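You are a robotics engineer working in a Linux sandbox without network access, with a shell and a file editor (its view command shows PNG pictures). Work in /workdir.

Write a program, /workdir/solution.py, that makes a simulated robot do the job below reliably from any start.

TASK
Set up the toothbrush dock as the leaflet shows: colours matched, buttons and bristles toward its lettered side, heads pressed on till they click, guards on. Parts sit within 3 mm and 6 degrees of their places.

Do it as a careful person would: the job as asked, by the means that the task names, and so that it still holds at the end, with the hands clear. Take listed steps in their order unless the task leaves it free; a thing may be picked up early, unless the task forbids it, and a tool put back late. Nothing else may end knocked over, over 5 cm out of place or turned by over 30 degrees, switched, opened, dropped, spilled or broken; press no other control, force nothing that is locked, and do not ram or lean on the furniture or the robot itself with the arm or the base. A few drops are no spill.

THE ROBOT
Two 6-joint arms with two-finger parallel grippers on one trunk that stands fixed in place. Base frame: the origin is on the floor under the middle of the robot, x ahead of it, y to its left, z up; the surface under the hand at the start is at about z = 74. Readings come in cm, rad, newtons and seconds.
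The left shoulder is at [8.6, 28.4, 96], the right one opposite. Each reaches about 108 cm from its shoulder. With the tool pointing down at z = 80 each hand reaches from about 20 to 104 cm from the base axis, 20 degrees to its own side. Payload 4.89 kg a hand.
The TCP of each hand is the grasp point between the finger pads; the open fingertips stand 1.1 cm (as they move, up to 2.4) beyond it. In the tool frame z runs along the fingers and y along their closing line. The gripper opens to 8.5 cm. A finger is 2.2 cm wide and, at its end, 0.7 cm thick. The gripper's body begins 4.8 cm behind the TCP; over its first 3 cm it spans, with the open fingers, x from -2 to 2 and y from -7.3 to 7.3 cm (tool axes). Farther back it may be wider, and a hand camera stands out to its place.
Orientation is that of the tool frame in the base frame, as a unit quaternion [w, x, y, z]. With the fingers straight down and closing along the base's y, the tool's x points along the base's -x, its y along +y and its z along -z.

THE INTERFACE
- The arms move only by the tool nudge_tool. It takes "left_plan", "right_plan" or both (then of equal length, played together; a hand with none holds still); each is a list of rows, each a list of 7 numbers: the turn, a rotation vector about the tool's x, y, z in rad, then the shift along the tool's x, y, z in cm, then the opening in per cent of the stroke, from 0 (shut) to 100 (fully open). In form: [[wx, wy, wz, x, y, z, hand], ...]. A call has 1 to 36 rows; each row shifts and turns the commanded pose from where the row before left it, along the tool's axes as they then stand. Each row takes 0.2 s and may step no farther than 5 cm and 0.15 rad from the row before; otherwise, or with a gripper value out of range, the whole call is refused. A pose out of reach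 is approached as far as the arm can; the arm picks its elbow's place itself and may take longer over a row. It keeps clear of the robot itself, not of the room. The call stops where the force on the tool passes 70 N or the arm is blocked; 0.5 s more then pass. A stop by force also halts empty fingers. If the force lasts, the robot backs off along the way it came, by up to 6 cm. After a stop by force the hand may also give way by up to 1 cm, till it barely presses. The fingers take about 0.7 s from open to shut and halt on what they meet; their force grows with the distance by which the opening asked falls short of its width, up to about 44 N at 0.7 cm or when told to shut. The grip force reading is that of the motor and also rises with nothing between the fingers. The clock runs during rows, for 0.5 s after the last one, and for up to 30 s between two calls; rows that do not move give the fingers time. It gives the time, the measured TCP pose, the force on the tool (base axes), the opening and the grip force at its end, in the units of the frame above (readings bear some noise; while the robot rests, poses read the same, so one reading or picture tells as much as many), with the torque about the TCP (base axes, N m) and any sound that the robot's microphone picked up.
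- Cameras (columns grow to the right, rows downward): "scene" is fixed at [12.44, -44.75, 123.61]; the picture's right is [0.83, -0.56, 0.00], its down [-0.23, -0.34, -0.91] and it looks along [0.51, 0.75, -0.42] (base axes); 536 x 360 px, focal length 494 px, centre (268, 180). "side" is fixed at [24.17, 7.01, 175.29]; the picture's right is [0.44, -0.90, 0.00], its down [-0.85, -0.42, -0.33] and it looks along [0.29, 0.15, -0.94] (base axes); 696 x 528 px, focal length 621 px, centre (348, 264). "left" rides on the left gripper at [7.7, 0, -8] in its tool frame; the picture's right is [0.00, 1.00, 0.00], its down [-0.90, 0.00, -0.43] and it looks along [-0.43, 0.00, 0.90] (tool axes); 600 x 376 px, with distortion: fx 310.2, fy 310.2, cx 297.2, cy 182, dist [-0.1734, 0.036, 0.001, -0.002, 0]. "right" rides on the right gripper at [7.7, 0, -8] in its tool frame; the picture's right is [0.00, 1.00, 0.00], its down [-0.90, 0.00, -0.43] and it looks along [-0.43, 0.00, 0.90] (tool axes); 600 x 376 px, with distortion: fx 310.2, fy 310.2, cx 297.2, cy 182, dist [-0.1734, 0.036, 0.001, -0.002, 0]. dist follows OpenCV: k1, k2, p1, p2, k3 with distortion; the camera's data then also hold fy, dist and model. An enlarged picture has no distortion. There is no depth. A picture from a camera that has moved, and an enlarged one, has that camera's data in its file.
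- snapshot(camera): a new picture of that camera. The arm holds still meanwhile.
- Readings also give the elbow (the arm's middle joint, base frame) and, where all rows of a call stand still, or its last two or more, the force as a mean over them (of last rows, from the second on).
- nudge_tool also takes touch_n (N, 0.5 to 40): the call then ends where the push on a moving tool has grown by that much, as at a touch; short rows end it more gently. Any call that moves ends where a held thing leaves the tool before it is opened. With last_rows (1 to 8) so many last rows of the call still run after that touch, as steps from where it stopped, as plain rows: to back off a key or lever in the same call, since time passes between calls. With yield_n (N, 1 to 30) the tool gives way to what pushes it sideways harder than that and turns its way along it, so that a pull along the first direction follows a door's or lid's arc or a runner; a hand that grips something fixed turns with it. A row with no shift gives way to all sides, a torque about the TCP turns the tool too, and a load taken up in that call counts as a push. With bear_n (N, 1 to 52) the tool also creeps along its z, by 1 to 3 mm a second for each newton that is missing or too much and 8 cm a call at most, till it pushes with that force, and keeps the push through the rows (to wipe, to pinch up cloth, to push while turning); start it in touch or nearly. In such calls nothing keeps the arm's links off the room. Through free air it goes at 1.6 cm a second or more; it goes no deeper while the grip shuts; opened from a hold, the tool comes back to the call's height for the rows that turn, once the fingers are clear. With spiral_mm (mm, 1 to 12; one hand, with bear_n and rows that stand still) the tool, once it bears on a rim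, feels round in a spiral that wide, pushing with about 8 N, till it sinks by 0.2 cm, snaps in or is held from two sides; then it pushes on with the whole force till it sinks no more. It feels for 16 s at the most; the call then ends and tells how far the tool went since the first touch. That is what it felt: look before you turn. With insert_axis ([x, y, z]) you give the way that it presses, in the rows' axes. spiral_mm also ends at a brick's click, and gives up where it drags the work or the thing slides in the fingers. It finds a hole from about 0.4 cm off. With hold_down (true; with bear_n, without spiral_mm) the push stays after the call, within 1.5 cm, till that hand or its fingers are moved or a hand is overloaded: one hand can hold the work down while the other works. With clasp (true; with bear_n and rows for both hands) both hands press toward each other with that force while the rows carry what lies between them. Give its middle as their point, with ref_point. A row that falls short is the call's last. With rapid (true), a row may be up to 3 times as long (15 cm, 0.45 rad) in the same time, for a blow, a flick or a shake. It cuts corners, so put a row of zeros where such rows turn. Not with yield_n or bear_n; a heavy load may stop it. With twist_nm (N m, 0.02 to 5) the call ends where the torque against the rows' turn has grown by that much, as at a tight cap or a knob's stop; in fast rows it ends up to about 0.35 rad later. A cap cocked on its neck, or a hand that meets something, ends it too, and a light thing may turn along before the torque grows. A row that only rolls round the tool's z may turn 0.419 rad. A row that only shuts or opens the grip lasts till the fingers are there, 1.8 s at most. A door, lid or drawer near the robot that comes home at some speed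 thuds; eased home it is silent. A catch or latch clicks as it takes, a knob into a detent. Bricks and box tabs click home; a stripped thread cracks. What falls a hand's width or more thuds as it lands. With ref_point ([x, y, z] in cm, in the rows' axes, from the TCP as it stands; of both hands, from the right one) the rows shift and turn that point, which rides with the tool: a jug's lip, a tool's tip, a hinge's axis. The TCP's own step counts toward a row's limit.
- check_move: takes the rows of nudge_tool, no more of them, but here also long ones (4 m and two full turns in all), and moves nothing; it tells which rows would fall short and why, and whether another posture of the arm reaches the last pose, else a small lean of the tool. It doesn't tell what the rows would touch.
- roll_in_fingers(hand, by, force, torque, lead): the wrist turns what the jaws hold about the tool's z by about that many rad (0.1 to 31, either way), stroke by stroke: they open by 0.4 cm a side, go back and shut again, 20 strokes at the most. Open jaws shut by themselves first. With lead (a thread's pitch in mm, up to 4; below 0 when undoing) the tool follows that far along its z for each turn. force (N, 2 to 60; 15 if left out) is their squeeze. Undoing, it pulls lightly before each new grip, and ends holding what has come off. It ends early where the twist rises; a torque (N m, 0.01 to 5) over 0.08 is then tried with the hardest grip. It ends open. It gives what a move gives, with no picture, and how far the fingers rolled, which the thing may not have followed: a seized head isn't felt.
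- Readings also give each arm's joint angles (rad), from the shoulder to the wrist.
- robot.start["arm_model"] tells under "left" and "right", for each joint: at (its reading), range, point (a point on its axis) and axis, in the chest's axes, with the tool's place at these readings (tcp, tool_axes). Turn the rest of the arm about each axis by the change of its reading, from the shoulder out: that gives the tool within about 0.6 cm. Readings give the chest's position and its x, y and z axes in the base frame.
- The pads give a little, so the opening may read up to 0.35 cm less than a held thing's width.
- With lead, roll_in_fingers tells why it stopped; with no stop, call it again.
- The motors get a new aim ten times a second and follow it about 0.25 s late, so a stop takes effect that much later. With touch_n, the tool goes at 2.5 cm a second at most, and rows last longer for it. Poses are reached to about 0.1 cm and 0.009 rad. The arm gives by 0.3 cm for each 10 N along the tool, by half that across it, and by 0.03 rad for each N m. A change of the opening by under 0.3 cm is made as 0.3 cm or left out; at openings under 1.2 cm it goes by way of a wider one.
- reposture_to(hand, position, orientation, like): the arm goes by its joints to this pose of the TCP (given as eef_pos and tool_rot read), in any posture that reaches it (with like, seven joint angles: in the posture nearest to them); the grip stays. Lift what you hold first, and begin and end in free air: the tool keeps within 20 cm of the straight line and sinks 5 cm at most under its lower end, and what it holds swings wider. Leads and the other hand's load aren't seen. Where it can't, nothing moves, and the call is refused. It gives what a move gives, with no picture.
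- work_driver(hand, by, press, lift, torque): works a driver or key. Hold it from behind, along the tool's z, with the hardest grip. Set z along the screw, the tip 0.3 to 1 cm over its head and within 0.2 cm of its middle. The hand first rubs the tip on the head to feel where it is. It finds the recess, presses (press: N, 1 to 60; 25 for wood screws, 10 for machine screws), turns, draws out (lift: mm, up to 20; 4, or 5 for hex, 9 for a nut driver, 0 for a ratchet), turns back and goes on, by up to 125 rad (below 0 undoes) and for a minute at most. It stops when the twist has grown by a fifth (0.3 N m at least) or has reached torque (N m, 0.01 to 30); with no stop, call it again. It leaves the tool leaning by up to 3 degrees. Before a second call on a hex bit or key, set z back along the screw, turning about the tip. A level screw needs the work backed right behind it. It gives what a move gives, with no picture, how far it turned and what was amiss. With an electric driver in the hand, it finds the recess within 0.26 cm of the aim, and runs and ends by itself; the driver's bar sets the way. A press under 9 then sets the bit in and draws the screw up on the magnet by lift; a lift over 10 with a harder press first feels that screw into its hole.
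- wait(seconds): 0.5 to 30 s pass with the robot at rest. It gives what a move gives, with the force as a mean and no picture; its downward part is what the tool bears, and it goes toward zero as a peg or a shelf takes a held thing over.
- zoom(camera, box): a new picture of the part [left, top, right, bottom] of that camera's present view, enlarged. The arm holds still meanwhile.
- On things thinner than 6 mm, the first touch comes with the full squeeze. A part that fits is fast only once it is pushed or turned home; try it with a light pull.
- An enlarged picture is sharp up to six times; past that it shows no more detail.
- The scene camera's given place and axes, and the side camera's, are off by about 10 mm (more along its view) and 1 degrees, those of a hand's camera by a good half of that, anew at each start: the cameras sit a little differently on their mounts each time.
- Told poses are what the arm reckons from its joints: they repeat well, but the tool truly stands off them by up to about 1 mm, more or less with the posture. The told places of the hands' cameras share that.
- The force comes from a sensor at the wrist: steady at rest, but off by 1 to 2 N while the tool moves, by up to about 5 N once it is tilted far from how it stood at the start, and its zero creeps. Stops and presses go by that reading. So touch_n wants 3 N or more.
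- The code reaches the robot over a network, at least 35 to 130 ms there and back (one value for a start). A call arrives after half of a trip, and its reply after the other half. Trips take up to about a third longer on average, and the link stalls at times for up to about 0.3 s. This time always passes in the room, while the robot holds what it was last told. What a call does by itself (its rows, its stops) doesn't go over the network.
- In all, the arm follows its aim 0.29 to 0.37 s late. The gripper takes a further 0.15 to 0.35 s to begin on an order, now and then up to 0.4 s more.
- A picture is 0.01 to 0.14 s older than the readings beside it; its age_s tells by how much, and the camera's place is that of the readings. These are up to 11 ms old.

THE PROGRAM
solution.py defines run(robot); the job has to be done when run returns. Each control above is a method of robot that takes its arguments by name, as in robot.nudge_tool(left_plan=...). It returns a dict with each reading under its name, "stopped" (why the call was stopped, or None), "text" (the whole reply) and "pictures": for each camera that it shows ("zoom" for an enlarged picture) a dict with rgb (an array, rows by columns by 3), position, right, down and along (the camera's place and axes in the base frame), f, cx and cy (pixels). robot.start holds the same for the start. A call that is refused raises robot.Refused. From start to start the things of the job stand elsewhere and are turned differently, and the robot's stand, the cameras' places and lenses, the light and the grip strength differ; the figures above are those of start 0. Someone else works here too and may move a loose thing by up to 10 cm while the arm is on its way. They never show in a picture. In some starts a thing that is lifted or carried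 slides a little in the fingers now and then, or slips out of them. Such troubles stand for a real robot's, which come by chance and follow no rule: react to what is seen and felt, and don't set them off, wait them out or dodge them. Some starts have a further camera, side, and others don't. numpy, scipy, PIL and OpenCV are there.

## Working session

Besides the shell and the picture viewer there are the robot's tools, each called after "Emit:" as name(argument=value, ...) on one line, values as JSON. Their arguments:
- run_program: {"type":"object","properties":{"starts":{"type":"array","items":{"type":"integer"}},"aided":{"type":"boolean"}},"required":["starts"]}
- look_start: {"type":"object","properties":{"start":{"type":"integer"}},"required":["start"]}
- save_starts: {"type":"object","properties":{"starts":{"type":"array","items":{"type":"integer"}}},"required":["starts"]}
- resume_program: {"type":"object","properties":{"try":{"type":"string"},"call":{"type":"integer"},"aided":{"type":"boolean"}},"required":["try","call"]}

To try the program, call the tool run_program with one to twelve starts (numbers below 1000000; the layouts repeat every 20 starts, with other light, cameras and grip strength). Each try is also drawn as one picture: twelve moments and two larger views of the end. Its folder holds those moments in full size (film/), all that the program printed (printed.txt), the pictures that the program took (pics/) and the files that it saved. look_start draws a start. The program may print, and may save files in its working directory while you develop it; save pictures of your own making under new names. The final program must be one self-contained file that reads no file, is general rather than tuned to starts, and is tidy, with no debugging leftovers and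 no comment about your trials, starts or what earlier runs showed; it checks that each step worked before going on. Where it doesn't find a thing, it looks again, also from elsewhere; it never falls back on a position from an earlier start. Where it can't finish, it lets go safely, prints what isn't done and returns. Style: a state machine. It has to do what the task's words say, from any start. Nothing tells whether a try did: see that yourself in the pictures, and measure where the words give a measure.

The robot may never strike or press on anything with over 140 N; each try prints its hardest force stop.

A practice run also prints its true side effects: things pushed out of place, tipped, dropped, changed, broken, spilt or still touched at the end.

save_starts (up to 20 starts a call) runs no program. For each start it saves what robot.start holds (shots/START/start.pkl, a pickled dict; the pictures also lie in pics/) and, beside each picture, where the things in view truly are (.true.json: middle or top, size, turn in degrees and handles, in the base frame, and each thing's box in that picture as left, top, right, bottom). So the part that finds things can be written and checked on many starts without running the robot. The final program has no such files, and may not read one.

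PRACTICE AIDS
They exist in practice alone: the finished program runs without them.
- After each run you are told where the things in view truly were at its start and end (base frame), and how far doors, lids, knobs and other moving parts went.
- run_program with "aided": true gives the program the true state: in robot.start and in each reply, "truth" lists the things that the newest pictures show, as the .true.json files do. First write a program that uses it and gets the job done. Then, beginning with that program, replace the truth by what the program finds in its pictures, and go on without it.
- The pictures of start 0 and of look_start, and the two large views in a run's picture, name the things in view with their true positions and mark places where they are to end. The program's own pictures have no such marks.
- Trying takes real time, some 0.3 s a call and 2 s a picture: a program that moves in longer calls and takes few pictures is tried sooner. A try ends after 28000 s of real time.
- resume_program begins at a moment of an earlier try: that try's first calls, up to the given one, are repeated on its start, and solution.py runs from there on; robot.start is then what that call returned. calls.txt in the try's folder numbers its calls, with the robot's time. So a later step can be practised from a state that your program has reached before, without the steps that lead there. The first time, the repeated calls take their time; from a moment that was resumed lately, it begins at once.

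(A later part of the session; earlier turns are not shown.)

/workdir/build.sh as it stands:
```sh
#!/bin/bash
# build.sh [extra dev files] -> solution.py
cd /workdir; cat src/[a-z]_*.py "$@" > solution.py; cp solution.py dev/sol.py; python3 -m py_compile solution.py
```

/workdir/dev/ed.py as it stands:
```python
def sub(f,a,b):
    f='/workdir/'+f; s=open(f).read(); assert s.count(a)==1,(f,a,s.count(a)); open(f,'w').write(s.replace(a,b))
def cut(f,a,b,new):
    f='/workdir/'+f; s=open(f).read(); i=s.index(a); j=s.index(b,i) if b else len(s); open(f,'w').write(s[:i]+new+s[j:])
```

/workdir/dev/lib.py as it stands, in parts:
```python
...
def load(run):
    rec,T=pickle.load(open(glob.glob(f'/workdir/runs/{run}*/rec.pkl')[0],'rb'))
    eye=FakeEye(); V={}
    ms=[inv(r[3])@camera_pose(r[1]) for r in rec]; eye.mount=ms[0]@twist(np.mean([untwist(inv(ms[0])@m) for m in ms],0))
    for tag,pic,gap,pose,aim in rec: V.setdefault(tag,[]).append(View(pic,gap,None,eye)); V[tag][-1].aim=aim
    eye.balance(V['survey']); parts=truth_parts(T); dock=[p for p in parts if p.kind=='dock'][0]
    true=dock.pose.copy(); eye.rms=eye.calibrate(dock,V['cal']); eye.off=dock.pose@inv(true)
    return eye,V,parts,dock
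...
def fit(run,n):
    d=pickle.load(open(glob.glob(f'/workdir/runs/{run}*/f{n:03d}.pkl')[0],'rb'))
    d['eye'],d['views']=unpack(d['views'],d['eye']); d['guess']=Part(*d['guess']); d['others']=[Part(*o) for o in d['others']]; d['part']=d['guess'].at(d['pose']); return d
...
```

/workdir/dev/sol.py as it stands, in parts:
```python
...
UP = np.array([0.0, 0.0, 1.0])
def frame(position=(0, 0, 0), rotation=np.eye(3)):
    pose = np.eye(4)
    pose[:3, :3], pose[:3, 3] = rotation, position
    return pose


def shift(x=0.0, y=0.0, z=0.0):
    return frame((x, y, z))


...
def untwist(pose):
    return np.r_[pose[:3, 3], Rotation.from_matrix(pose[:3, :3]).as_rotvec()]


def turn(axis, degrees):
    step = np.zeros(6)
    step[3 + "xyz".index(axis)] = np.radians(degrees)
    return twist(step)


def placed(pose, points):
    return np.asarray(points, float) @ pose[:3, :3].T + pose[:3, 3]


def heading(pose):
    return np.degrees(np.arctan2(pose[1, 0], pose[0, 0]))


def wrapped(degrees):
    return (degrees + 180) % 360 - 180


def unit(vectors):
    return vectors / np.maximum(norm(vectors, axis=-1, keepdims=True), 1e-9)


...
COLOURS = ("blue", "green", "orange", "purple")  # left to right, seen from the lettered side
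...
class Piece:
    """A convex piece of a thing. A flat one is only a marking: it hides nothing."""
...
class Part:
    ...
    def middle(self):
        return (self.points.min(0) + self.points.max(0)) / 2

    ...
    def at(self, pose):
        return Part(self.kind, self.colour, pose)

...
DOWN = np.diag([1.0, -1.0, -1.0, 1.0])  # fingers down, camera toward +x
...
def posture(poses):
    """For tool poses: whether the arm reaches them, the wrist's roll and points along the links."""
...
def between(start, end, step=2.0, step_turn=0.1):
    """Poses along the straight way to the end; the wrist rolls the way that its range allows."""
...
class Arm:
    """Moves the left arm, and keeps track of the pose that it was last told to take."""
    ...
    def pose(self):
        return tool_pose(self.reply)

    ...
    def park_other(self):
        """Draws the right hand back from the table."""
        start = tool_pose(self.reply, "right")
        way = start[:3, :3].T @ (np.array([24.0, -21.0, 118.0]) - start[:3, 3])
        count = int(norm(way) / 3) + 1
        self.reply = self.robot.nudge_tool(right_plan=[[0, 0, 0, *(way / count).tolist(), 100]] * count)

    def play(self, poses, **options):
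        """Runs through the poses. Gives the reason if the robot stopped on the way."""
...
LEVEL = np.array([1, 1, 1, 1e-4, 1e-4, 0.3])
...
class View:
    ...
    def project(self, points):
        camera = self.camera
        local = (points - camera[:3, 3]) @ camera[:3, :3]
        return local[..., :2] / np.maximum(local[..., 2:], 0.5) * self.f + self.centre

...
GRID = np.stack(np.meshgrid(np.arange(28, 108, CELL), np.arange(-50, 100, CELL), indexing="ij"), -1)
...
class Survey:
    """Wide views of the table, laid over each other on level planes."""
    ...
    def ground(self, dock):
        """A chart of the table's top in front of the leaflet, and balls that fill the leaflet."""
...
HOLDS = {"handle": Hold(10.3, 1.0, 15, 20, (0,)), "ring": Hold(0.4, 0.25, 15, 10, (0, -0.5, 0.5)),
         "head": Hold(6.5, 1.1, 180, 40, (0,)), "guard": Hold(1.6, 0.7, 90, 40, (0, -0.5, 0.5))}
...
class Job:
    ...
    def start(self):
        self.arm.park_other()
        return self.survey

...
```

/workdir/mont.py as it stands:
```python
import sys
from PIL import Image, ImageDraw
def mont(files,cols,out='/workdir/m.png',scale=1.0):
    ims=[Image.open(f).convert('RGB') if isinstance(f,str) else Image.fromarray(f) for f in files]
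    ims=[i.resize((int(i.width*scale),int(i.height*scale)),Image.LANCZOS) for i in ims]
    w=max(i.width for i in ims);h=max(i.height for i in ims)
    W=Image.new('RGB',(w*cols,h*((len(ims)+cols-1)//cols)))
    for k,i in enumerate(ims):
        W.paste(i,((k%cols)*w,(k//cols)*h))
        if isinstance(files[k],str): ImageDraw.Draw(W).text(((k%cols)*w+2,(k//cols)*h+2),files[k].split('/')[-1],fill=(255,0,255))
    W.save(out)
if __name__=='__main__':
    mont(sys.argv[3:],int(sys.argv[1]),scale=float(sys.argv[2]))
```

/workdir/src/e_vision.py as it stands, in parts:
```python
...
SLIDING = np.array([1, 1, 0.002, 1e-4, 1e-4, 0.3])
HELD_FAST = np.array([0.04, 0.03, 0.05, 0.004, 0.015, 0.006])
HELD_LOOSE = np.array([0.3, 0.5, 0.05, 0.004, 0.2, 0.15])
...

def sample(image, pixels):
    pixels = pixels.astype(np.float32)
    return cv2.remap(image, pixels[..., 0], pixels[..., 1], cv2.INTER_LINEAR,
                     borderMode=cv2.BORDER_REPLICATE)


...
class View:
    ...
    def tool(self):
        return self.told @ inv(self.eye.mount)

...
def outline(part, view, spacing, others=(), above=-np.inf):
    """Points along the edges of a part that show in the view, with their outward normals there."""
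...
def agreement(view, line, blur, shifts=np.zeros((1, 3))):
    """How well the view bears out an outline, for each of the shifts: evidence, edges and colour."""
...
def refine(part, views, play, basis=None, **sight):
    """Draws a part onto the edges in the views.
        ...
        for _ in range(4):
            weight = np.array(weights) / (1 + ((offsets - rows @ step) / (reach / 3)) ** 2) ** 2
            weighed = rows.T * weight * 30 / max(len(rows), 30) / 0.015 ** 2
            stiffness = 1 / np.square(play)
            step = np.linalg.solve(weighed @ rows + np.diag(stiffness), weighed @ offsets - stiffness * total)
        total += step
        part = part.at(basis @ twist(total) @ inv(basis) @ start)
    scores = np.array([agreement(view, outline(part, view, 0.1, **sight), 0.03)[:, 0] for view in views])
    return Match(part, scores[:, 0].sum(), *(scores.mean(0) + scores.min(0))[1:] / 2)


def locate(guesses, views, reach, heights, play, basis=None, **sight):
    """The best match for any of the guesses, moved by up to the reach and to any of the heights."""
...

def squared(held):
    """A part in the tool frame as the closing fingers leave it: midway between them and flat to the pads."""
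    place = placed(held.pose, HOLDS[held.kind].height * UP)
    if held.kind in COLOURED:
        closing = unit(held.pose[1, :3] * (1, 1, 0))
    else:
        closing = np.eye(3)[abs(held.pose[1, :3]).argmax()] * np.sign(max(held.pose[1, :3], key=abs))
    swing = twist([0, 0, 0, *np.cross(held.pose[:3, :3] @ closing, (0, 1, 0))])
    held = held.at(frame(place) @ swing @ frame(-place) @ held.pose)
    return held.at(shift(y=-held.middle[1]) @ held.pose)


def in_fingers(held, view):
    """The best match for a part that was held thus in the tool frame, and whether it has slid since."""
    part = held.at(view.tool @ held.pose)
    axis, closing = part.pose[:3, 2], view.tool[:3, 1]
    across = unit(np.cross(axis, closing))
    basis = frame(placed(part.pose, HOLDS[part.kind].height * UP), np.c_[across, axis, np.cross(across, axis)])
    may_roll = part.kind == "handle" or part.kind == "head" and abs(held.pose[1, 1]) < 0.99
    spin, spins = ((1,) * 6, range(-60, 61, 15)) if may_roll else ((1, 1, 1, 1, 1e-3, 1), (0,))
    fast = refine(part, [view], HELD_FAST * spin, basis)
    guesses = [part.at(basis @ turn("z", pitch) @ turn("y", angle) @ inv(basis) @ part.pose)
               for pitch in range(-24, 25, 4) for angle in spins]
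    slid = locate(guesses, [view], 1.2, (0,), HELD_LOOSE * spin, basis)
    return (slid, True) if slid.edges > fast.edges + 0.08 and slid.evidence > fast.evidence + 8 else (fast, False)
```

Emit:
run_program(starts=[0], aided=true)

```text
start 0: the program ran to its end; ended at 32 s after 11 calls; force stops 0; side effects: none; picture: runs/016_start0/film.png
truly, at the start (base frame, cm): toothbrush dock middle [53.1, 22.4, 75.8], turned -3.0 degrees; blue toothbrush handle middle [59.2, 48.6, 82.7], turned -96.0 degrees; blue marker ring middle [46.8, 53.5, 75.0], turned -128.0 degrees; bristle guard middle [60.2, -3.5, 75.7], turned -143.0 degrees; green toothbrush handle middle [60.3, 59.7, 82.7], turned -96.0 degrees; green marker ring middle [56.0, 53.3, 75.0], turned -102.0 degrees; bristle guard middle [51.9, 2.4, 75.7], turned 1.0 degrees; orange toothbrush handle middle [58.6, 43.0, 82.7], turned -96.0 degrees; orange marker ring middle [58.4, 71.8, 74.4], turned -109.0 degrees; bristle guard middle [55.1, -5.6, 75.7], turned -169.0 degrees; purple toothbrush handle middle [59.8, 54.1, 82.7], turned -96.0 degrees; purple marker ring middle [51.5, 52.8, 75.0], turned 138.0 degrees; bristle guard middle [60.1, 2.9, 75.7], turned -58.0 degrees; brush head middle [64.5, 3.7, 78.4], turned -89.0 degrees; brush head middle [64.7, -1.7, 78.4], turned -89.0 degrees; brush head middle [64.8, -7.1, 78.4], turned -89.0 degrees
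truly, at the end (base frame, cm): toothbrush dock middle [53.1, 22.4, 75.8], turned -3.0 degrees; blue toothbrush handle middle [59.2, 48.6, 82.7], turned -96.0 degrees; blue marker ring middle [46.8, 53.5, 75.0], turned -128.0 degrees; bristle guard middle [60.2, -3.5, 75.7], turned -143.0 degrees; green toothbrush handle middle [60.3, 59.7, 82.7], turned -96.0 degrees; green marker ring middle [56.0, 53.3, 75.0], turned -102.0 degrees; bristle guard middle [51.9, 2.4, 75.7], turned 1.0 degrees; orange toothbrush handle middle [58.6, 43.0, 82.7], turned -96.0 degrees; orange marker ring middle [58.4, 71.8, 74.4], turned -109.0 degrees; bristle guard middle [55.1, -5.6, 75.7], turned -169.0 degrees; purple toothbrush handle middle [59.8, 54.1, 82.7], turned -96.0 degrees; purple marker ring middle [51.5, 52.8, 75.0], turned 138.0 degrees; bristle guard middle [60.1, 2.9, 75.7], turned -58.0 degrees; brush head middle [64.5, 3.7, 78.4], turned -89.0 degrees; brush head middle [64.7, -1.7, 78.4], turned -89.0 degrees; brush head middle [64.8, -7.1, 78.4], turned -89.0 degrees
t_force: [-0.3, 0.5, -0.4] | left_torque: [-0.07, -0.03, -0.01] | left_finger_gap: 8.52 | left_finger_force: 0.0 | left_joint angles: [0.276, 0.007, 0.0, 1.67, 1.669, 1.566, -0.88] | left_elbow: [6.1, 41.3, 138.48] | right_eef_pos: [37.26, -11.12, 108.57] | right_tool_rot: [0.0, 0.0, 1.0, 0.0] | right_force: [0.0, 0.3, -0.3] | right_torqu
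(array([ True]), array([0.35]))
lean -60 aim [ 49.5  15.6 110. ] pose [ 49.48  15.61 110.06] ang 0.6 None 
     time_s: 16.6 | left_eef_pos: [49.48, 15.61, 110.06] | left_tool_rot: [-0.422, 0.475, 0.723, 0.27] | left_force: [-1.1, 2.5, 0.6] | left_torque: [-0.21, -0.08, 0.0] | left_finger_gap: 8.52 | left_finger_force: 0.0 | left_joint angles: [0.524, 0.569, 0.0, 1.04, 0.656, 2.103, -0.358] | left_elbow: [25.5, 29.91, 131.82] | right_eef_pos: [37.26, -11.11, 108.57] | right_tool_rot: [0.0, 0.0, 1.0, 0.0] | right_force: [-0.6, -0.2, -0.4] | right_torq
(array([ True]), array([-0.24]))
lean -110 aim [ 49.5  15.6 110. ] pose [ 49.51  15.62 110.1 ] ang 0.6 None 
     time_s: 21.1 | left_eef_pos: [49.51, 15.62, 110.1] | left_tool_rot: [0.686, -0.318, -0.478, -0.446] | left_force: [-1.4, 4.2, 0.7] | left_torque: [0.18, 0.14, 0.07] | left_finger_gap: 8.52 | left_finger_force: 0.0 | left_joint angles: [0.543, 0.977, 0.0, 0.819, -0.194, 2.15, 0.229] | left_elbow: [35.81, 23.2, 119.79] | right_eef_pos: [37.27, -11.11, 108.57] | right_tool_rot: [0.0, 0.0, 1.0, 0.0] | right_force: [-0.6, 0.1, 0.0] | right_torqu
still aim [ 49.5  15.6 110. ] pose [ 49.5   15.62 110.1 ] ang 0.6 None 
     time_s: 22.1 | left_eef_pos: [49.5, 15.62, 110.1] | left_tool_rot: [0.687, -0.318, -0.478, -0.446] | left_force: [-1.6, 3.9, 0.5] | left_mean force: [-1.44, 3.97, 0.43] | left_torque: [0.18, 0.15, 0.04] | left_finger_gap: 8.52 | left_finger_force: 0.2 | left_joint angles: [0.541, 0.977, 0.0, 0.819, -0.194, 2.15, 0.227] | left_elbow: [35.81, 23.2, 119.79] | right_eef_pos: [37.26, -11.11, 108.57] | right_tool_rot: [0.0, 0.0, 1.0, 0.0] | right
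over aim [ 49.5  15.6 110. ] pose [ 49.45  15.63 110.1 ] ang 0.5 None 
     time_s: 31.6 | left_eef_pos: [49.45, 15.63, 110.1] | left_tool_rot: [-0.001, 0.548, 0.836, -0.003] | left_force: [0.5, 0.6, -0.2] | left_torque: [-0.06, 0.06, -0.01] | left_finger_gap: 8.52 | left_finger_force: 0.0 | left_joint angles: [0.276, 0.003, 0.0, 1.674, 1.672, 1.566, -0.885] | left_elbow: [5.9, 41.29, 138.51] | right_eef_pos: [37.26, -11.11, 108.57] | right_tool_rot: [0.0, 0.0, 1.0, 0.0] | right_force: [-0.3, -0.1, -1.1] | right_to
```

```bash
cd /workdir; head -12 runs/016_start0/printed.txt | cut -c1-330
```

```text
far aim [ 80.98  38.45 108.53] pose [ 80.98  38.45 108.53] ang 0.0 stopped in row 10 (left hand): the arm was blocked (hand on something outside); the commanded pose is now the measured one 
     time_s: 3.3 | left_eef_pos: [80.98, 38.45, 108.53] | left_tool_rot: [-0.006, 0.01, 1.0, 0.0] | left_force: [0.4, 0.6, -0.2] | left_torque: [-0.08, 0.06, -0.03] | left_finger_gap: 8.52 | left_finger_force: 0.0 | left_joint angles: [-0.131, 0.63, 0.0, 0.876, 1.494, 1.573, -0.152] | left_elbow: [30.91, 44.6, 130.31] | right_ee
still aim [ 80.98  38.45 108.53] pose [ 80.96  38.47 108.55] ang 0.0 None 
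     time_s: 4.2 | left_eef_pos: [80.96, 38.47, 108.55] | left_tool_rot: [-0.006, 0.01, 1.0, 0.0] | left_force: [-0.3, 0.3, -0.2] | left_mean force: [-0.45, 0.22, -0.33] | left_torque: [-0.04, -0.05, -0.02] | left_finger_gap: 8.52 | left_finger_force: 0.0 | left_joint angles: [-0.131, 0.628, 0.0, 0.878, 1.496, 1.573, -0.152] | l
back10 aim [ 70.98  38.45 108.53] pose [ 70.94  38.46 108.55] ang 0.1 None 
     time_s: 5.8 | left_eef_pos: [70.94, 38.46, 108.55] | left_tool_rot: [-0.005, 0.01, 1.0, 0.0] | left_force: [0.4, 0.8, -0.3] | left_torque: [-0.1, 0.06, -0.02] | left_finger_gap: 8.52 | left_finger_force: 0.0 | left_joint angles: [-0.152, 0.356, 0.0, 1.29, 1.637, 1.573, -0.173] | left_elbow: [20.8, 43.6, 135.79] | right_eef_
repost aim [ 59.64  38.51 109.37] pose [ 59.64  38.51 109.37] ang 0.0 None 
     time_s: 7.1 | left_eef_pos: [59.64, 38.51, 109.37] | left_tool_rot: [0.003, 0.0, 1.0, 0.001] | left_force: [-0.2, 0.1, -0.8] | left_torque: [0.0, -0.02, -0.01] | left_finger_gap: 8.52 | left_finger_force: 0.1 | left_joint angles: [-0.187, 0.072, 0.0, 1.623, 1.7, 1.571, -0.187] | left_elbow: [9.12, 41.91, 138.4] | right_eef_
back5 aim [ 54.64  38.51 109.37] pose [ 54.65  38.45 109.36] ang 0.1 None 
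     time_s: 8.3 | left_eef_pos: [54.65, 38.45, 109.36] | left_tool_rot: [0.002, 0.0, 1.0, 0.001] | left_force: [-0.2, 0.4, -0.7] | left_torque: [-0.04, -0.01, -0.01] | left_finger_gap: 8.52 | left_finger_force: 0.0 | left_joint angles: [-0.206, -0.049, 0.0, 1.745, 1.7, 1.571, -0.206] | left_elbow: [4.11, 40.91, 138.41] | right_
(array([False]), array([-1.08]))
over aim [ 49.5  15.6 110. ] pose [ 49.47  15.6  110.05] ang 0.6 None 
```

```bash
cd /workdir; cat > dev/x1.py <<'EOF'

def run(robot):
    np.set_printoptions(precision=2, suppress=True)
    arm = Arm(robot); home = arm.pose; arm.park_other()
    def show(t):
        r = arm.reply; print(t, 'aim', arm.aim[:3,3], 'pose', arm.pose[:3,3], 'ang', np.degrees(norm(untwist(inv(arm.aim)@arm.pose)[3:])).round(1), r['stopped'], '||', r['text'][:r['text'].index('time_s')].replace('\n',' | '), '||', r['text'][-150:].replace('\n',' | '), list(r)[-6:] if t=='far' else '')
    arm.play(between(arm.aim, shift(0, 75, 0) @ arm.aim, 3)); show('far')
    arm.play([arm.aim]); show('still')
    arm.play(between(arm.aim, shift(0, -10, 0) @ arm.aim, 3)); show('back10')
    arm.reply = robot.reposture_to(hand='left', position=robot.start['left_eef_pos'], orientation=robot.start['left_tool_rot'], like=robot.start['left_joint angles']); arm.aim = arm.pose; show('repost')
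    arm.play(between(arm.aim, shift(49.5,15.6,104) @ turn('z', 113.8) @ DOWN, 3)); show('over')
    for a in (60, 110):
        g = shift(49.5,15.6,104) @ turn('z', 113.8) @ turn('y', a) @ DOWN; print(posture(g[None])[:2])
        arm.play(between(arm.aim, g, 3)); show(f'lean {a}')
    arm.play([arm.aim]); show('still')
    arm.reply = robot.reposture_to(hand='left', position=robot.start['left_eef_pos'], orientation=robot.start['left_tool_rot'], like=robot.start['left_joint angles']); arm.aim = arm.pose; show('repost')
EOF
./build.sh dev/x1.py
cat > dev/t7.py <<'EOF'
exec(open('/workdir/dev/lib.py').read())
for r in ['011']+[f'012_start{n}' for n in (4,5,7,13,15,17,18)]:
    eye,V,parts,dock=load(r); s=Survey(V['survey']); top,leaf=s.ground(dock)
    fr=[GRID[top[:,j].argmax(),j,0] for j in (240,320,400)]
    print(r,'front',fr,'leaflet x',leaf[:,0].min().round(1),leaf[:,0].max().round(1),'y',leaf[:,1].min(),leaf[:,1].max(),'parts x max',max(p.middle[0] for p in parts).round(1))
EOF
python3 dev/t7.py
```

```text
011 front [np.float64(37.75), np.float64(37.75), np.float64(37.75)] leaflet x 78.6 108.2 y -2.5 45.0 parts x max 64.8
012_start4 front [np.float64(51.75), np.float64(51.75), np.float64(51.75)] leaflet x 95.4 111.4 y -1.5 41.0 parts x max 80.6
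012_start5 front [np.float64(45.75), np.float64(46.25), np.float64(46.75)] leaflet x 93.4 118.4 y -20.25 22.25 parts x max 72.7
012_start7 front [np.float64(52.25), np.float64(52.25), np.float64(52.25)] leaflet x 98.2 113.9 y 0.5 43.0 parts x max 79.3
012_start13 front [np.float64(43.25), np.float64(43.25), np.float64(43.25)] leaflet x 82.6 108.2 y -4.75 40.25 parts x max 69.1
012_start15 front [np.float64(42.5), np.float64(42.5), np.float64(42.5)] leaflet x 85.9 105.4 y -18.0 27.0 parts x max 70.1
012_start17 front [np.float64(41.75), np.float64(41.75), np.float64(42.0)] leaflet x 80.9 107.6 y -3.0 42.0 parts x max 70.0
012_start18 front [np.float64(33.5), np.float64(33.5), np.float64(33.5)] leaflet x 73.2 104.9 y -29.75 20.25 parts x max 57.8
```

Emit:
run_program(starts=[0], aided=true)

```text
start 0: the program ran to its end; ended at 32 s after 10 calls; force stops 0; side effects: none; picture: runs/017_start0/film.png
truly, at the start (base frame, cm): toothbrush dock middle [53.1, 22.4, 75.8], turned -3.0 degrees; blue toothbrush handle middle [59.2, 48.6, 82.7], turned -96.0 degrees; blue marker ring middle [46.8, 53.5, 75.0], turned -128.0 degrees; bristle guard middle [60.2, -3.5, 75.7], turned -143.0 degrees; green toothbrush handle middle [60.3, 59.7, 82.7], turned -96.0 degrees; green marker ring middle [56.0, 53.3, 75.0], turned -102.0 degrees; bristle guard middle [51.9, 2.4, 75.7], turned 1.0 degrees; orange toothbrush handle middle [58.6, 43.0, 82.7], turned -96.0 degrees; orange marker ring middle [58.4, 71.8, 74.4], turned -109.0 degrees; bristle guard middle [55.1, -5.6, 75.7], turned -169.0 degrees; purple toothbrush handle middle [59.8, 54.1, 82.7], turned -96.0 degrees; purple marker ring middle [51.5, 52.8, 75.0], turned 138.0 degrees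; bristle guard middle [60.1, 2.9, 75.7], turned -58.0 degrees; brush head middle [64.5, 3.7, 78.4], turned -89.0 degrees; brush head middle [64.7, -1.7, 78.4], turned -89.0 degrees; brush head middle [64.8, -7.1, 78.4], turned -89.0 degrees
truly, at the end (base frame, cm): toothbrush dock middle [53.1, 22.4, 75.8], turned -3.0 degrees; blue toothbrush handle middle [59.2, 48.6, 82.7], turned -96.0 degrees; blue marker ring middle [46.8, 53.5, 75.0], turned -128.0 degrees; bristle guard middle [60.2, -3.5, 75.7], turned -143.0 degrees; green toothbrush handle middle [60.3, 59.7, 82.7], turned -96.0 degrees; green marker ring middle [56.0, 53.3, 75.0], turned -102.0 degrees; bristle guard middle [51.9, 2.4, 75.7], turned 1.0 degrees; orange toothbrush handle middle [58.6, 43.0, 82.7], turned -96.0 degrees; orange marker ring middle [58.4, 71.8, 74.4], turned -109.0 degrees; bristle guard middle [55.1, -5.6, 75.7], turned -169.0 degrees; purple toothbrush handle middle [59.8, 54.1, 82.7], turned -96.0 degrees; purple marker ring middle [51.5, 52.8, 75.0], turned 138.0 degrees; bristle guard middle [60.1, 2.9, 75.7], turned -58.0 degrees; brush head middle [64.5, 3.7, 78.4], turned -89.0 degrees; brush head middle [64.7, -1.7, 78.4], turned -89.0 degrees; brush head middle [64.8, -7.1, 78.4], turned -89.0 degrees
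far aim [ 59.66 113.48 109.34] pose [ 59.52 106.38 109.28] ang 2.5 None ||  || bout the tool's z of: [1.92, -4.014] | chest position: [0.01, 0.03, 95.99] | chest axes: [[1.0, 0.0001, 0.0], [-0.0001, 1.0, -0.0001], [0.0, 0.0001, 1.0]] ['right_elbow', "left joints allow a turn about the tool's z of", 'chest position', 'chest axes', 'truth', 'pictures']
still aim [ 59.66 113.48 109.34] pose [ 59.53 106.35 109.32] ang 2.5 None ||  || allow a turn about the tool's z of: [1.92, -4.014] | chest position: [0.01, 0.02, 95.99] | chest axes: [[1.0, 0.0, 0.0], [0.0, 1.0, 0.0], [0.0, 0.0, 1.0]] 
back10 aim [ 59.66 103.48 109.34] pose [ 59.98  96.36 109.24] ang 2.5 None ||  ||  turn about the tool's z of: [2.094, -3.84] | chest position: [0.01, 0.02, 95.99] | chest axes: [[1.0, 0.0, -0.0001], [0.0, 1.0, 0.0], [0.0001, 0.0, 1.0]] 
repost aim [ 59.64  38.44 109.35] pose [ 59.64  38.44 109.35] ang 0.0 None ||  ||  1.571, 0.354] | right_elbow: [-16.31, -49.5, 131.41] | chest position: [0.0, 0.01, 95.99] | chest axes: [[1.0, 0.0, 0.0], [0.0, 1.0, 0.0], [0.0, 0.0, 1.0]] 
over aim [ 49.5  15.6 104. ] pose [ 49.54  15.64 104.  ] ang 0.3 None ||  || allow a turn about the tool's z of: [2.094, -3.84] | chest position: [0.01, 0.02, 95.99] | chest axes: [[1.0, 0.0, 0.0], [0.0, 1.0, 0.0], [0.0, 0.0, 1.0]] 
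(array([False]), array([1.12]))
lean 60 aim [ 49.5  15.6 104. ] pose [ 49.49  15.65 103.99] ang 0.2 None ||  || allow a turn about the tool's z of: [1.92, -4.189] | chest position: [0.01, 0.02, 95.99] | chest axes: [[1.0, 0.0, 0.0], [0.0, 1.0, 0.0], [0.0, 0.0, 1.0]] 
(array([False]), array([-1.08]))
lean 110 aim [ 49.5  15.6 104. ] pose [ 49.59  15.49 104.08] ang 18.5 None ||  || llow a turn about the tool's z of: [3.142, -2.793] | chest position: [0.01, 0.02, 95.99] | chest axes: [[1.0, 0.0, 0.0], [0.0, 1.0, 0.0], [0.0, 0.0, 1.0]] 
still aim [ 49.5  15.6 104. ] pose [ 49.58  15.49 104.09] ang 18.4 None ||  || llow a turn about the tool's z of: [3.142, -2.793] | chest position: [0.01, 0.02, 95.99] | chest axes: [[1.0, 0.0, 0.0], [0.0, 1.0, 0.0], [0.0, 0.0, 1.0]] 
repost aim [ 59.67  38.46 109.29] pose [ 59.67  38.46 109.29] ang 0.0 None ||  || 1.571, 0.354] | right_elbow: [-16.31, -49.5, 131.41] | chest position: [0.01, 0.02, 95.99] | chest axes: [[1.0, 0.0, 0.0], [0.0, 1.0, 0.0], [0.0, 0.0, 1.0]]
```

```bash
cd /workdir
cat > /tmp/e.py <<'EOF'
exec(open('/workdir/dev/ed.py').read())
f='src/e_vision.py'
cut(f,'HELD_FAST =','def sample','''HELD_FAST = np.array([0.04, 0.05, 0.03, 0.004, 0.006, 0.03])
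HELD_SLID = np.array([0.04, 0.05, 0.5, 0.004, 0.1, 0.2])
HELD_ASKEW = np.array([0.3, 0.05, 0.3, 0.004, 0.2, 0.2])

Outline = namedtuple("Outline", "points normals colours")


class Match(namedtuple("Match", "part evidence edges")):
    """A part as fitted to views, and how well they bear it out."""

    @property
    def good(self):
        return self.edges > 0.42


''')
sub(f,"return Match(part, scores[:, 0].sum(), *(scores.mean(0) + scores.min(0))[1:] / 2)","return Match(part, scores[:, 0].sum(), (scores[:, 1].mean() + scores[:, 1].min()) / 2)")
cut(f,'def squared(held)','def squared(held)','''def colour_seen(part, views, others):
    """Which of the four colours a handle or ring shows most of."""
    def share(colour):
        painted = Part(part.kind, "pale " + colour, part.pose)
        return sum(agreement(view, outline(painted, view, 0.2, others), 0.03)[2, 0] for view in views)

    return max(COLOURS, key=share)


''')
cut(f,'def in_fingers(held, view)',None,'''def in_fingers(held, view):
    """The best match for a part that was held thus in the tool frame, and whether it has moved since."""
    part = held.at(view.tool @ held.pose)
    axis = part.pose[:3, 2]
    across = unit(np.cross(view.tool[:3, 1], axis))
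    basis = frame(placed(part.pose, HOLDS[part.kind].height * UP), np.c_[across, np.cross(axis, across), axis])
    rolls = part.kind == "handle"
    freedom = (1, 1, 1, 1, 1, 1 if rolls else 1e-3)

    def guesses(pitches, spins):
        return [part.at(basis @ turn("y", pitch) @ turn("z", spin) @ inv(basis) @ part.pose)
                for pitch in pitches for spin in (spins if rolls else (0,))]

    fast = max((refine(guess, [view], HELD_FAST * freedom, basis) for guess in guesses((0,), range(-6, 7, 3))),
               key=evidence)
    slid = locate(guesses(range(-6, 7, 2), range(-30, 31, 6)), [view], 0, np.arange(-1.6, 0.9, 0.06),
                  HELD_SLID * freedom, basis)
    best = slid if slid.edges > fast.edges + 0.06 and slid.evidence > fast.evidence + 6 else fast
    if best.edges < 0.52:
        askew = locate(guesses(range(-32, 33, 4), range(-60, 61, 15)), [view], 0.8, np.arange(-1.2, 1.3, 0.15),
                       HELD_ASKEW * freedom, basis)
        best = askew if askew.edges > best.edges + 0.15 else best
    return best, best is not fast


''')
EOF
python3 /tmp/e.py
cat > dev/t8.py <<'EOF'
exec(open('/workdir/dev/lib.py').read())
import re
for run in sys.argv[1:]:
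    L=open(glob.glob(f'/workdir/runs/{run}*/printed.txt')[0]).read().split('\n'); last=None
    dk=np.median([[float(x) for x in re.search(r'T\[(.*?)\]',l).group(1).split()] for l in L if 'measure_seat dock' in l and 'BAD' not in l],0)
    print('==',run,dk)
    for l in L:
        m=re.match(r'\s+#(\d+) (held|SLID) .*T\[(.*?)\] y(\S+)',l)
        if not m: continue
        d=fit(run,int(m.group(1))); v=d['views'][0]; v.held=None; held=d['guess'].at(d['extra'])
        if last is not None and np.allclose(last,d['extra']) and m.group(2)=='held': continue
        last=d['extra']
        true=d['part'].middle+np.array([float(x) for x in m.group(3).split()])-dk
        t=time.time(); r,slid=in_fingers(held,v); e=true-r.part.middle
        if norm(e)>3: e=e*0
        yaw=wrapped(float(m.group(4))-heading(r.part.pose)) if held.kind!='ring' else 0
        if held.kind=='guard': yaw=wrapped(2*yaw)/2
        print(m.group(1),m.group(2),held,'SLID' if slid else '','e%.2f'%r.edges,'err',e.round(2),'yaw %.1f'%yaw,'%.1fs'%(time.time()-t))
EOF
python3 dev/t8.py 014 015_start5 015_start13 015_start17 | cut -c1-110
```

```text
== 014 [0.165 0.03  0.02 ]
6 held purple handle  e0.67 err [-0.02  0.05  0.04] yaw 3.3 0.4s
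11 held green handle  e0.68 err [-0.04  0.12  0.02] yaw 3.1 0.3s
20 held blue handle  e0.66 err [-0.03  0.02  0.06] yaw -0.7 0.4s
28 held orange handle  e0.70 err [-0.05 -0.    0.  ] yaw -1.1 0.3s
39 held purple ring  e0.83 err [-0.07  0.    0.09] yaw 0.0 0.1s
45 held orange ring  e0.83 err [-0.07  0.02  0.01] yaw 0.0 0.1s
51 held blue ring  e0.81 err [-0.07 -0.02  0.06] yaw 0.0 0.1s
57 held green ring  e0.85 err [-0.12  0.01  0.06] yaw 0.0 0.1s
65 SLID head SLID e0.71 err [-0.05  0.06  0.02] yaw -0.0 0.2s
67 held head  e0.73 err [-0.12 -0.13  0.32] yaw -1.8 0.2s
71 held head  e0.70 err [-0.02  0.05  0.05] yaw 0.6 0.2s
81 held head  e0.70 err [-0.05 -0.02 -0.02] yaw 0.5 0.2s
87 held head  e0.68 err [ 0. -0. -0.] yaw -0.0 0.2s
97 held guard  e0.73 err [-0.02  0.02 -0.01] yaw 0.1 0.1s
108 held guard  e0.67 err [-0.07 -0.02  0.07] yaw 0.1 0.2s
112 held guard  e0.74 err [-0.05 -0.04  0.04] yaw 0.1 0.2s
118 held guard  e0.77 err [-0.05 -0.03  0.01] yaw 0.1 0.2s
== 015_start5 [ 0.06 -0.19 -0.04]
6 held blue handle  e0.67 err [0.06 0.13 0.08] yaw -3.0 0.4s
22 held orange handle  e0.81 err [0.04 0.15 0.01] yaw -2.6 0.3s
28 held purple handle  e0.73 err [0.02 0.14 0.04] yaw 1.9 0.5s
34 held green handle  e0.72 err [0.   0.1  0.13] yaw -0.4 0.4s
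44 held green ring  e0.88 err [0.02 0.14 0.05] yaw 0.0 0.1s
50 held blue ring  e0.89 err [-0.    0.11  0.05] yaw 0.0 0.1s
56 held orange ring  e0.76 err [-0.    0.08  0.06] yaw 0.0 0.1s
75 held orange ring  e0.81 err [0.02 0.08 0.12] yaw 0.0 0.1s
83 held orange ring  e0.79 err [-0.03  0.17  0.11] yaw 0.0 0.2s
89 held orange ring  e0.81 err [-0.08  0.13  0.13] yaw 0.0 0.1s
95 held orange ring  e0.80 err [-0.04  0.13  0.09] yaw 0.0 0.1s
103 held orange ring  e0.77 err [ 0.02  0.12 -0.  ] yaw 0.0 0.1s
109 held orange ring  e0.81 err [-0.03  0.14  0.12] yaw 0.0 0.1s
115 held orange ring  e0.78 err [-0.05  0.12  0.01] yaw 0.0 0.1s
121 held orange ring  e0.78 err [-0.05  0.09  0.12] yaw 0.0 0.1s
127 held orange ring  e0.76 err [0.03 0.1  0.03] yaw 0.0 0.1s
133 held orange ring  e0.76 err [-0.05  0.09  0.05] yaw 0.0 0.1s
139 held orange ring  e0.79 err [-0.   0.1  0.1] yaw 0.0 0.1s
145 held orange ring  e0.77 err [-0.03  0.09  0.06] yaw 0.0 0.1s
151 held orange ring  e0.78 err [0.01 0.14 0.05] yaw 0.0 0.1s
157 held orange ring  e0.82 err [-0.06  0.08  0.07] yaw 0.0 0.1s
167 held orange ring  e0.80 err [-0.06  0.14  0.1 ] yaw 0.0 0.1s
173 held orange ring  e0.79 err [-0.07  0.12  0.05] yaw 0.0 0.1s
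179 held orange ring  e0.76 err [-0.    0.16  0.04] yaw 0.0 0.1s
187 held orange ring  e0.76 err [-0.07  0.15  0.09] yaw 0.0 0.1s
193 held orange ring  e0.77 err [-0.07  0.13  0.1 ] yaw 0.0 0.2s
199 held orange ring  e0.78 err [-0.05  0.14  0.05] yaw 0.0 0.1s
205 held orange ring  e0.79 err [0.02 0.12 0.07] yaw 0.0 0.1s
211 held orange ring  e0.77 err [ 0.05  0.11 -0.01] yaw 0.0 0.1s
215 held orange ring  e0.80 err [-0.03  0.13  0.1 ] yaw 0.0 0.1s
221 held orange ring  e0.75 err [-0.05  0.11  0.09] yaw 0.0 0.1s
227 held orange ring  e0.77 err [-0.01  0.12  0.07] yaw 0.0 0.1s
233 held orange ring  e0.79 err [-0.03  0.16  0.11] yaw 0.0 0.1s
239 held orange ring  e0.82 err [-0.09  0.09  0.09] yaw 0.0 0.1s
247 held orange ring  e0.76 err [0.06 0.15 0.01] yaw 0.0 0.2s
== 015_start13 [-0.005 -0.01   0.04 ]
6 held green handle  e0.64 err [-0.1  -0.02  0.04] yaw -3.3 0.5s
12 held purple handle  e0.66 err [-0.03  0.06  0.03] yaw -2.8 0.4s
14 SLID purple handle  e0.64 err [-0.07 -0.03  0.06] yaw -2.6 0.5s
16 held purple handle  e0.74 err [-0.1   0.47  1.19] yaw 6.3 0.4s
48 held blue handle  e0.70 err [-0.08  0.02 -0.  ] yaw -2.7 0.5s
54 held orange handle  e0.75 err [-0.01  0.01  0.07] yaw -3.6 0.4s
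62 held green ring  e0.82 err [ 0.02 -0.01 -0.  ] yaw 0.0 0.2s
68 held blue ring  e0.84 err [-0.03  0.02  0.03] yaw 0.0 0.1s
76 held purple ring  e0.87 err [-0.01  0.    0.06] yaw 0.0 0.1s
82 held orange ring  e0.77 err [0.01 0.05 0.06] yaw 0.0 0.1s
100 held head  e0.68 err [-0.07  0.01  0.07] yaw 0.1 0.2s
108 held head  e0.69 err [-0.16  0.03  0.06] yaw 0.2 0.2s
118 held head  e0.68 err [-0.08  0.07  0.02] yaw -0.2 0.2s
== 015_start17 [0.11 0.04 0.1 ]
6 held purple handle  e0.70 err [-0.  -0.   0.1] yaw -3.1 0.4s
12 held green handle  e0.72 err [0.03 0.05 0.07] yaw -0.5 0.4s
22 held blue handle  e0.66 err [-0.04  0.02 -0.  ] yaw 5.0 0.4s
26 held orange handle  e0.73 err [-0.02  0.1  -0.04] yaw 0.7 0.4s
36 held purple ring  e0.82 err [-0.02  0.05  0.06] yaw 0.0 0.1s
42 held blue ring  e0.88 err [ 0.01 -0.    0.07] yaw 0.0 0.1s
52 held green ring  e0.82 err [0.04 0.05 0.01] yaw 0.0 0.1s
56 held orange ring  e0.81 err [-0.03  0.03  0.08] yaw 0.0 0.1s
71 SLID head SLID e0.67 err [-0.08 -0.01  0.16] yaw 0.2 0.2s
73 held head  e0.65 err [-0.05  0.23 -0.16] yaw 0.2 0.2s
90 held head  e0.63 err [-0.09  0.05 -0.08] yaw -0.5 0.2s
100 held head  e0.66 err [-0.03  0.07  0.04] yaw 0.3 0.2s
108 held head  e0.56 err [ 0.  0. -0.] yaw 0.1 0.2s
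120 held guard  e0.74 err [-0.05  0.    0.09] yaw -0.7 0.2s
126 held guard  e0.56 err [ 0.06 -0.02 -0.03] yaw 0.3 0.2s
132 held guard  e0.69 err [ 0.01 -0.02 -0.01] yaw 0.1 0.2s
134 SLID guard SLID e0.76 err [-0.06 -0.    0.01] yaw 0.1 0.2s
136 held guard  e0.75 err [-0.16 -0.03  0.22] yaw -0.4 0.1s
141 SLID guard SLID e0.74 err [ 0.04 -0.14 -0.25] yaw 0.1 0.1s
143 held guard  e0.66 err [-0.46  0.86 -0.26] yaw 0.2 0.1s
```

```bash
cd /workdir; cat > dev/t9.py <<'EOF'
exec(open('/workdir/dev/lib.py').read())
import re
data=[]
for run in '014 015_start5 015_start13 015_start17 015_start4'.split():
    L=open(glob.glob(f'/workdir/runs/{run}*/printed.txt')[0]).read().split('\n'); last=None
    for l in L:
        m=re.match(r'\s+#(\d+) (held|recognise) \w+ handle .*T\[(.*?)\] y(\S+)',l)
        if not m or (run,m.group(1))==('015_start13','16'): continue
        d=fit(run,int(m.group(1)))
        if m.group(2)=='held':
            if last is not None and np.allclose(last,d['extra']): continue
            last=d['extra']; d['views'][0].held=None
        elif 'BAD' in l: continue
        d['yaw']=float(m.group(4)); data.append(d)
_shape=shape
def test(r,x,z):
    global shape
    a=np.linspace(0,2*np.pi,32,endpoint=False); y=r*np.cos(a); h=z+r*np.sin(a)
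    pts=np.vstack([np.c_[np.sqrt(1.31**2-y*y),y,h],np.c_[0*y+x,y,h]])
    @lru_cache(None)
    def shape(k,c=None):
        s=_shape(k,c); return s[:3]+[Piece(pts,'white')] if k=='handle' else s
    H,R,ev=[],[],0
    for d in data:
        if d['tag']=='held':
            m,_=in_fingers(d['guess'].at(d['extra']),d['views'][0]); side=np.sign((inv(d['views'][0].tool)@m.part.pose)[1,0])
            H.append(side*wrapped(d['yaw']-heading(m.part.pose)))
        else:
            m=refine(d['part'],d['views'],LEVEL,others=d['others'],above=d['part'].floor+2.5); R.append(wrapped(d['yaw']-heading(m.part.pose)))
        ev+=m.evidence
    print(r,x,z,'ev %.0f'%ev,'held',np.round(H).astype(int),'rms %.2f'%np.sqrt(np.mean(np.square(H))),'recog rms %.2f max %.1f'%(np.sqrt(np.mean(np.square(R))),np.abs(R).max()),flush=True)
for a in ((.51,1.38,8.78),(.5,1.36,8.8),(.5,1.4,8.8),(.5,1.44,8.8),(.5,1.4,8.75),(.5,1.4,8.85)): test(*a)
EOF
python3 dev/t9.py
```

```text
0.51 1.38 8.78 ev 11059 held [-3 -2  1 -1  0  0  4 -5  0  0  6  1 -1 -3  1 -2  0 -1  0] rms 2.40 recog rms 22.53 max 130.3
0.5 1.36 8.8 ev 11024 held [-3 -2  1 -1 -3  2  1  1 -3  2  3  3 -1 -2  1 -1  0  0  1] rms 1.92 recog rms 22.31 max 129.6
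0.5 1.4 8.8 ev 11018 held [-3 -2  1 -2  2  3  1 -5  0  0  3  0 -4 -3  0 -2 -1 -1  1] rms 2.22 recog rms 22.09 max 127.7
0.5 1.44 8.8 ev 10963 held [-2 -2 -2 -2 -1  2  1 -2 -1  6  3  3 -1 -2  0  1 -1 -1  1] rms 2.22 recog rms 23.24 max 136.5
0.5 1.4 8.75 ev 11022 held [-3 -1 -2 -1  0  3  4 -5  0  1  3  0 -4 -2  1 -2  0  0 -1] rms 2.19 recog rms 21.99 max 128.5
0.5 1.4 8.85 ev 10984 held [-3 -3  0 -2  2  3  1 -2 -1  0  3 -2  1 -3  0 -2 -1 -1 -1] rms 1.92 recog rms 22.34 max 129.6
```

```bash
cd /workdir; cat > dev/t10.py <<'EOF'
exec(open('/workdir/dev/t9.py').read().split('_shape=shape')[0])
ims=[]
for d in [d for d in data if d['tag']=='held'][:12]:
    v=d['views'][0]; p=d['part']; p=p.at(p.pose@turn('z',wrapped(d['yaw']-heading(p.pose))))
    c=v.project(placed(p.pose,[(1.38,0,8.78)]))[0]; S=6; R=36
    M=np.array([[S,0,-S*(c[0]-R)],[0,S,-S*(c[1]-R)]]); im=cv2.warpAffine(v.raw,M,(2*R*S,2*R*S),flags=cv2.INTER_CUBIC)
    a=np.linspace(0,2*np.pi,24,endpoint=False); y=.5*np.cos(a); h=8.8+.5*np.sin(a)
    for pts,col in ((np.c_[np.sqrt(1.31**2-y*y),y,h],(0,255,0)),(np.c_[0*y+1.4,y,h],(255,0,0))):
        for u in v.project(placed(p.pose,pts))@M[:,:2].T+M[:,2]: cv2.circle(im,tuple(u.round().astype(int)),2,col,-1)
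    ims.append(im)
cv2.imwrite('/workdir/m.png',np.vstack([np.hstack(ims[i:i+4]) for i in (0,4,8)])[:,:,::-1])
EOF
python3 dev/t10.py
```

```text
(no output)
```

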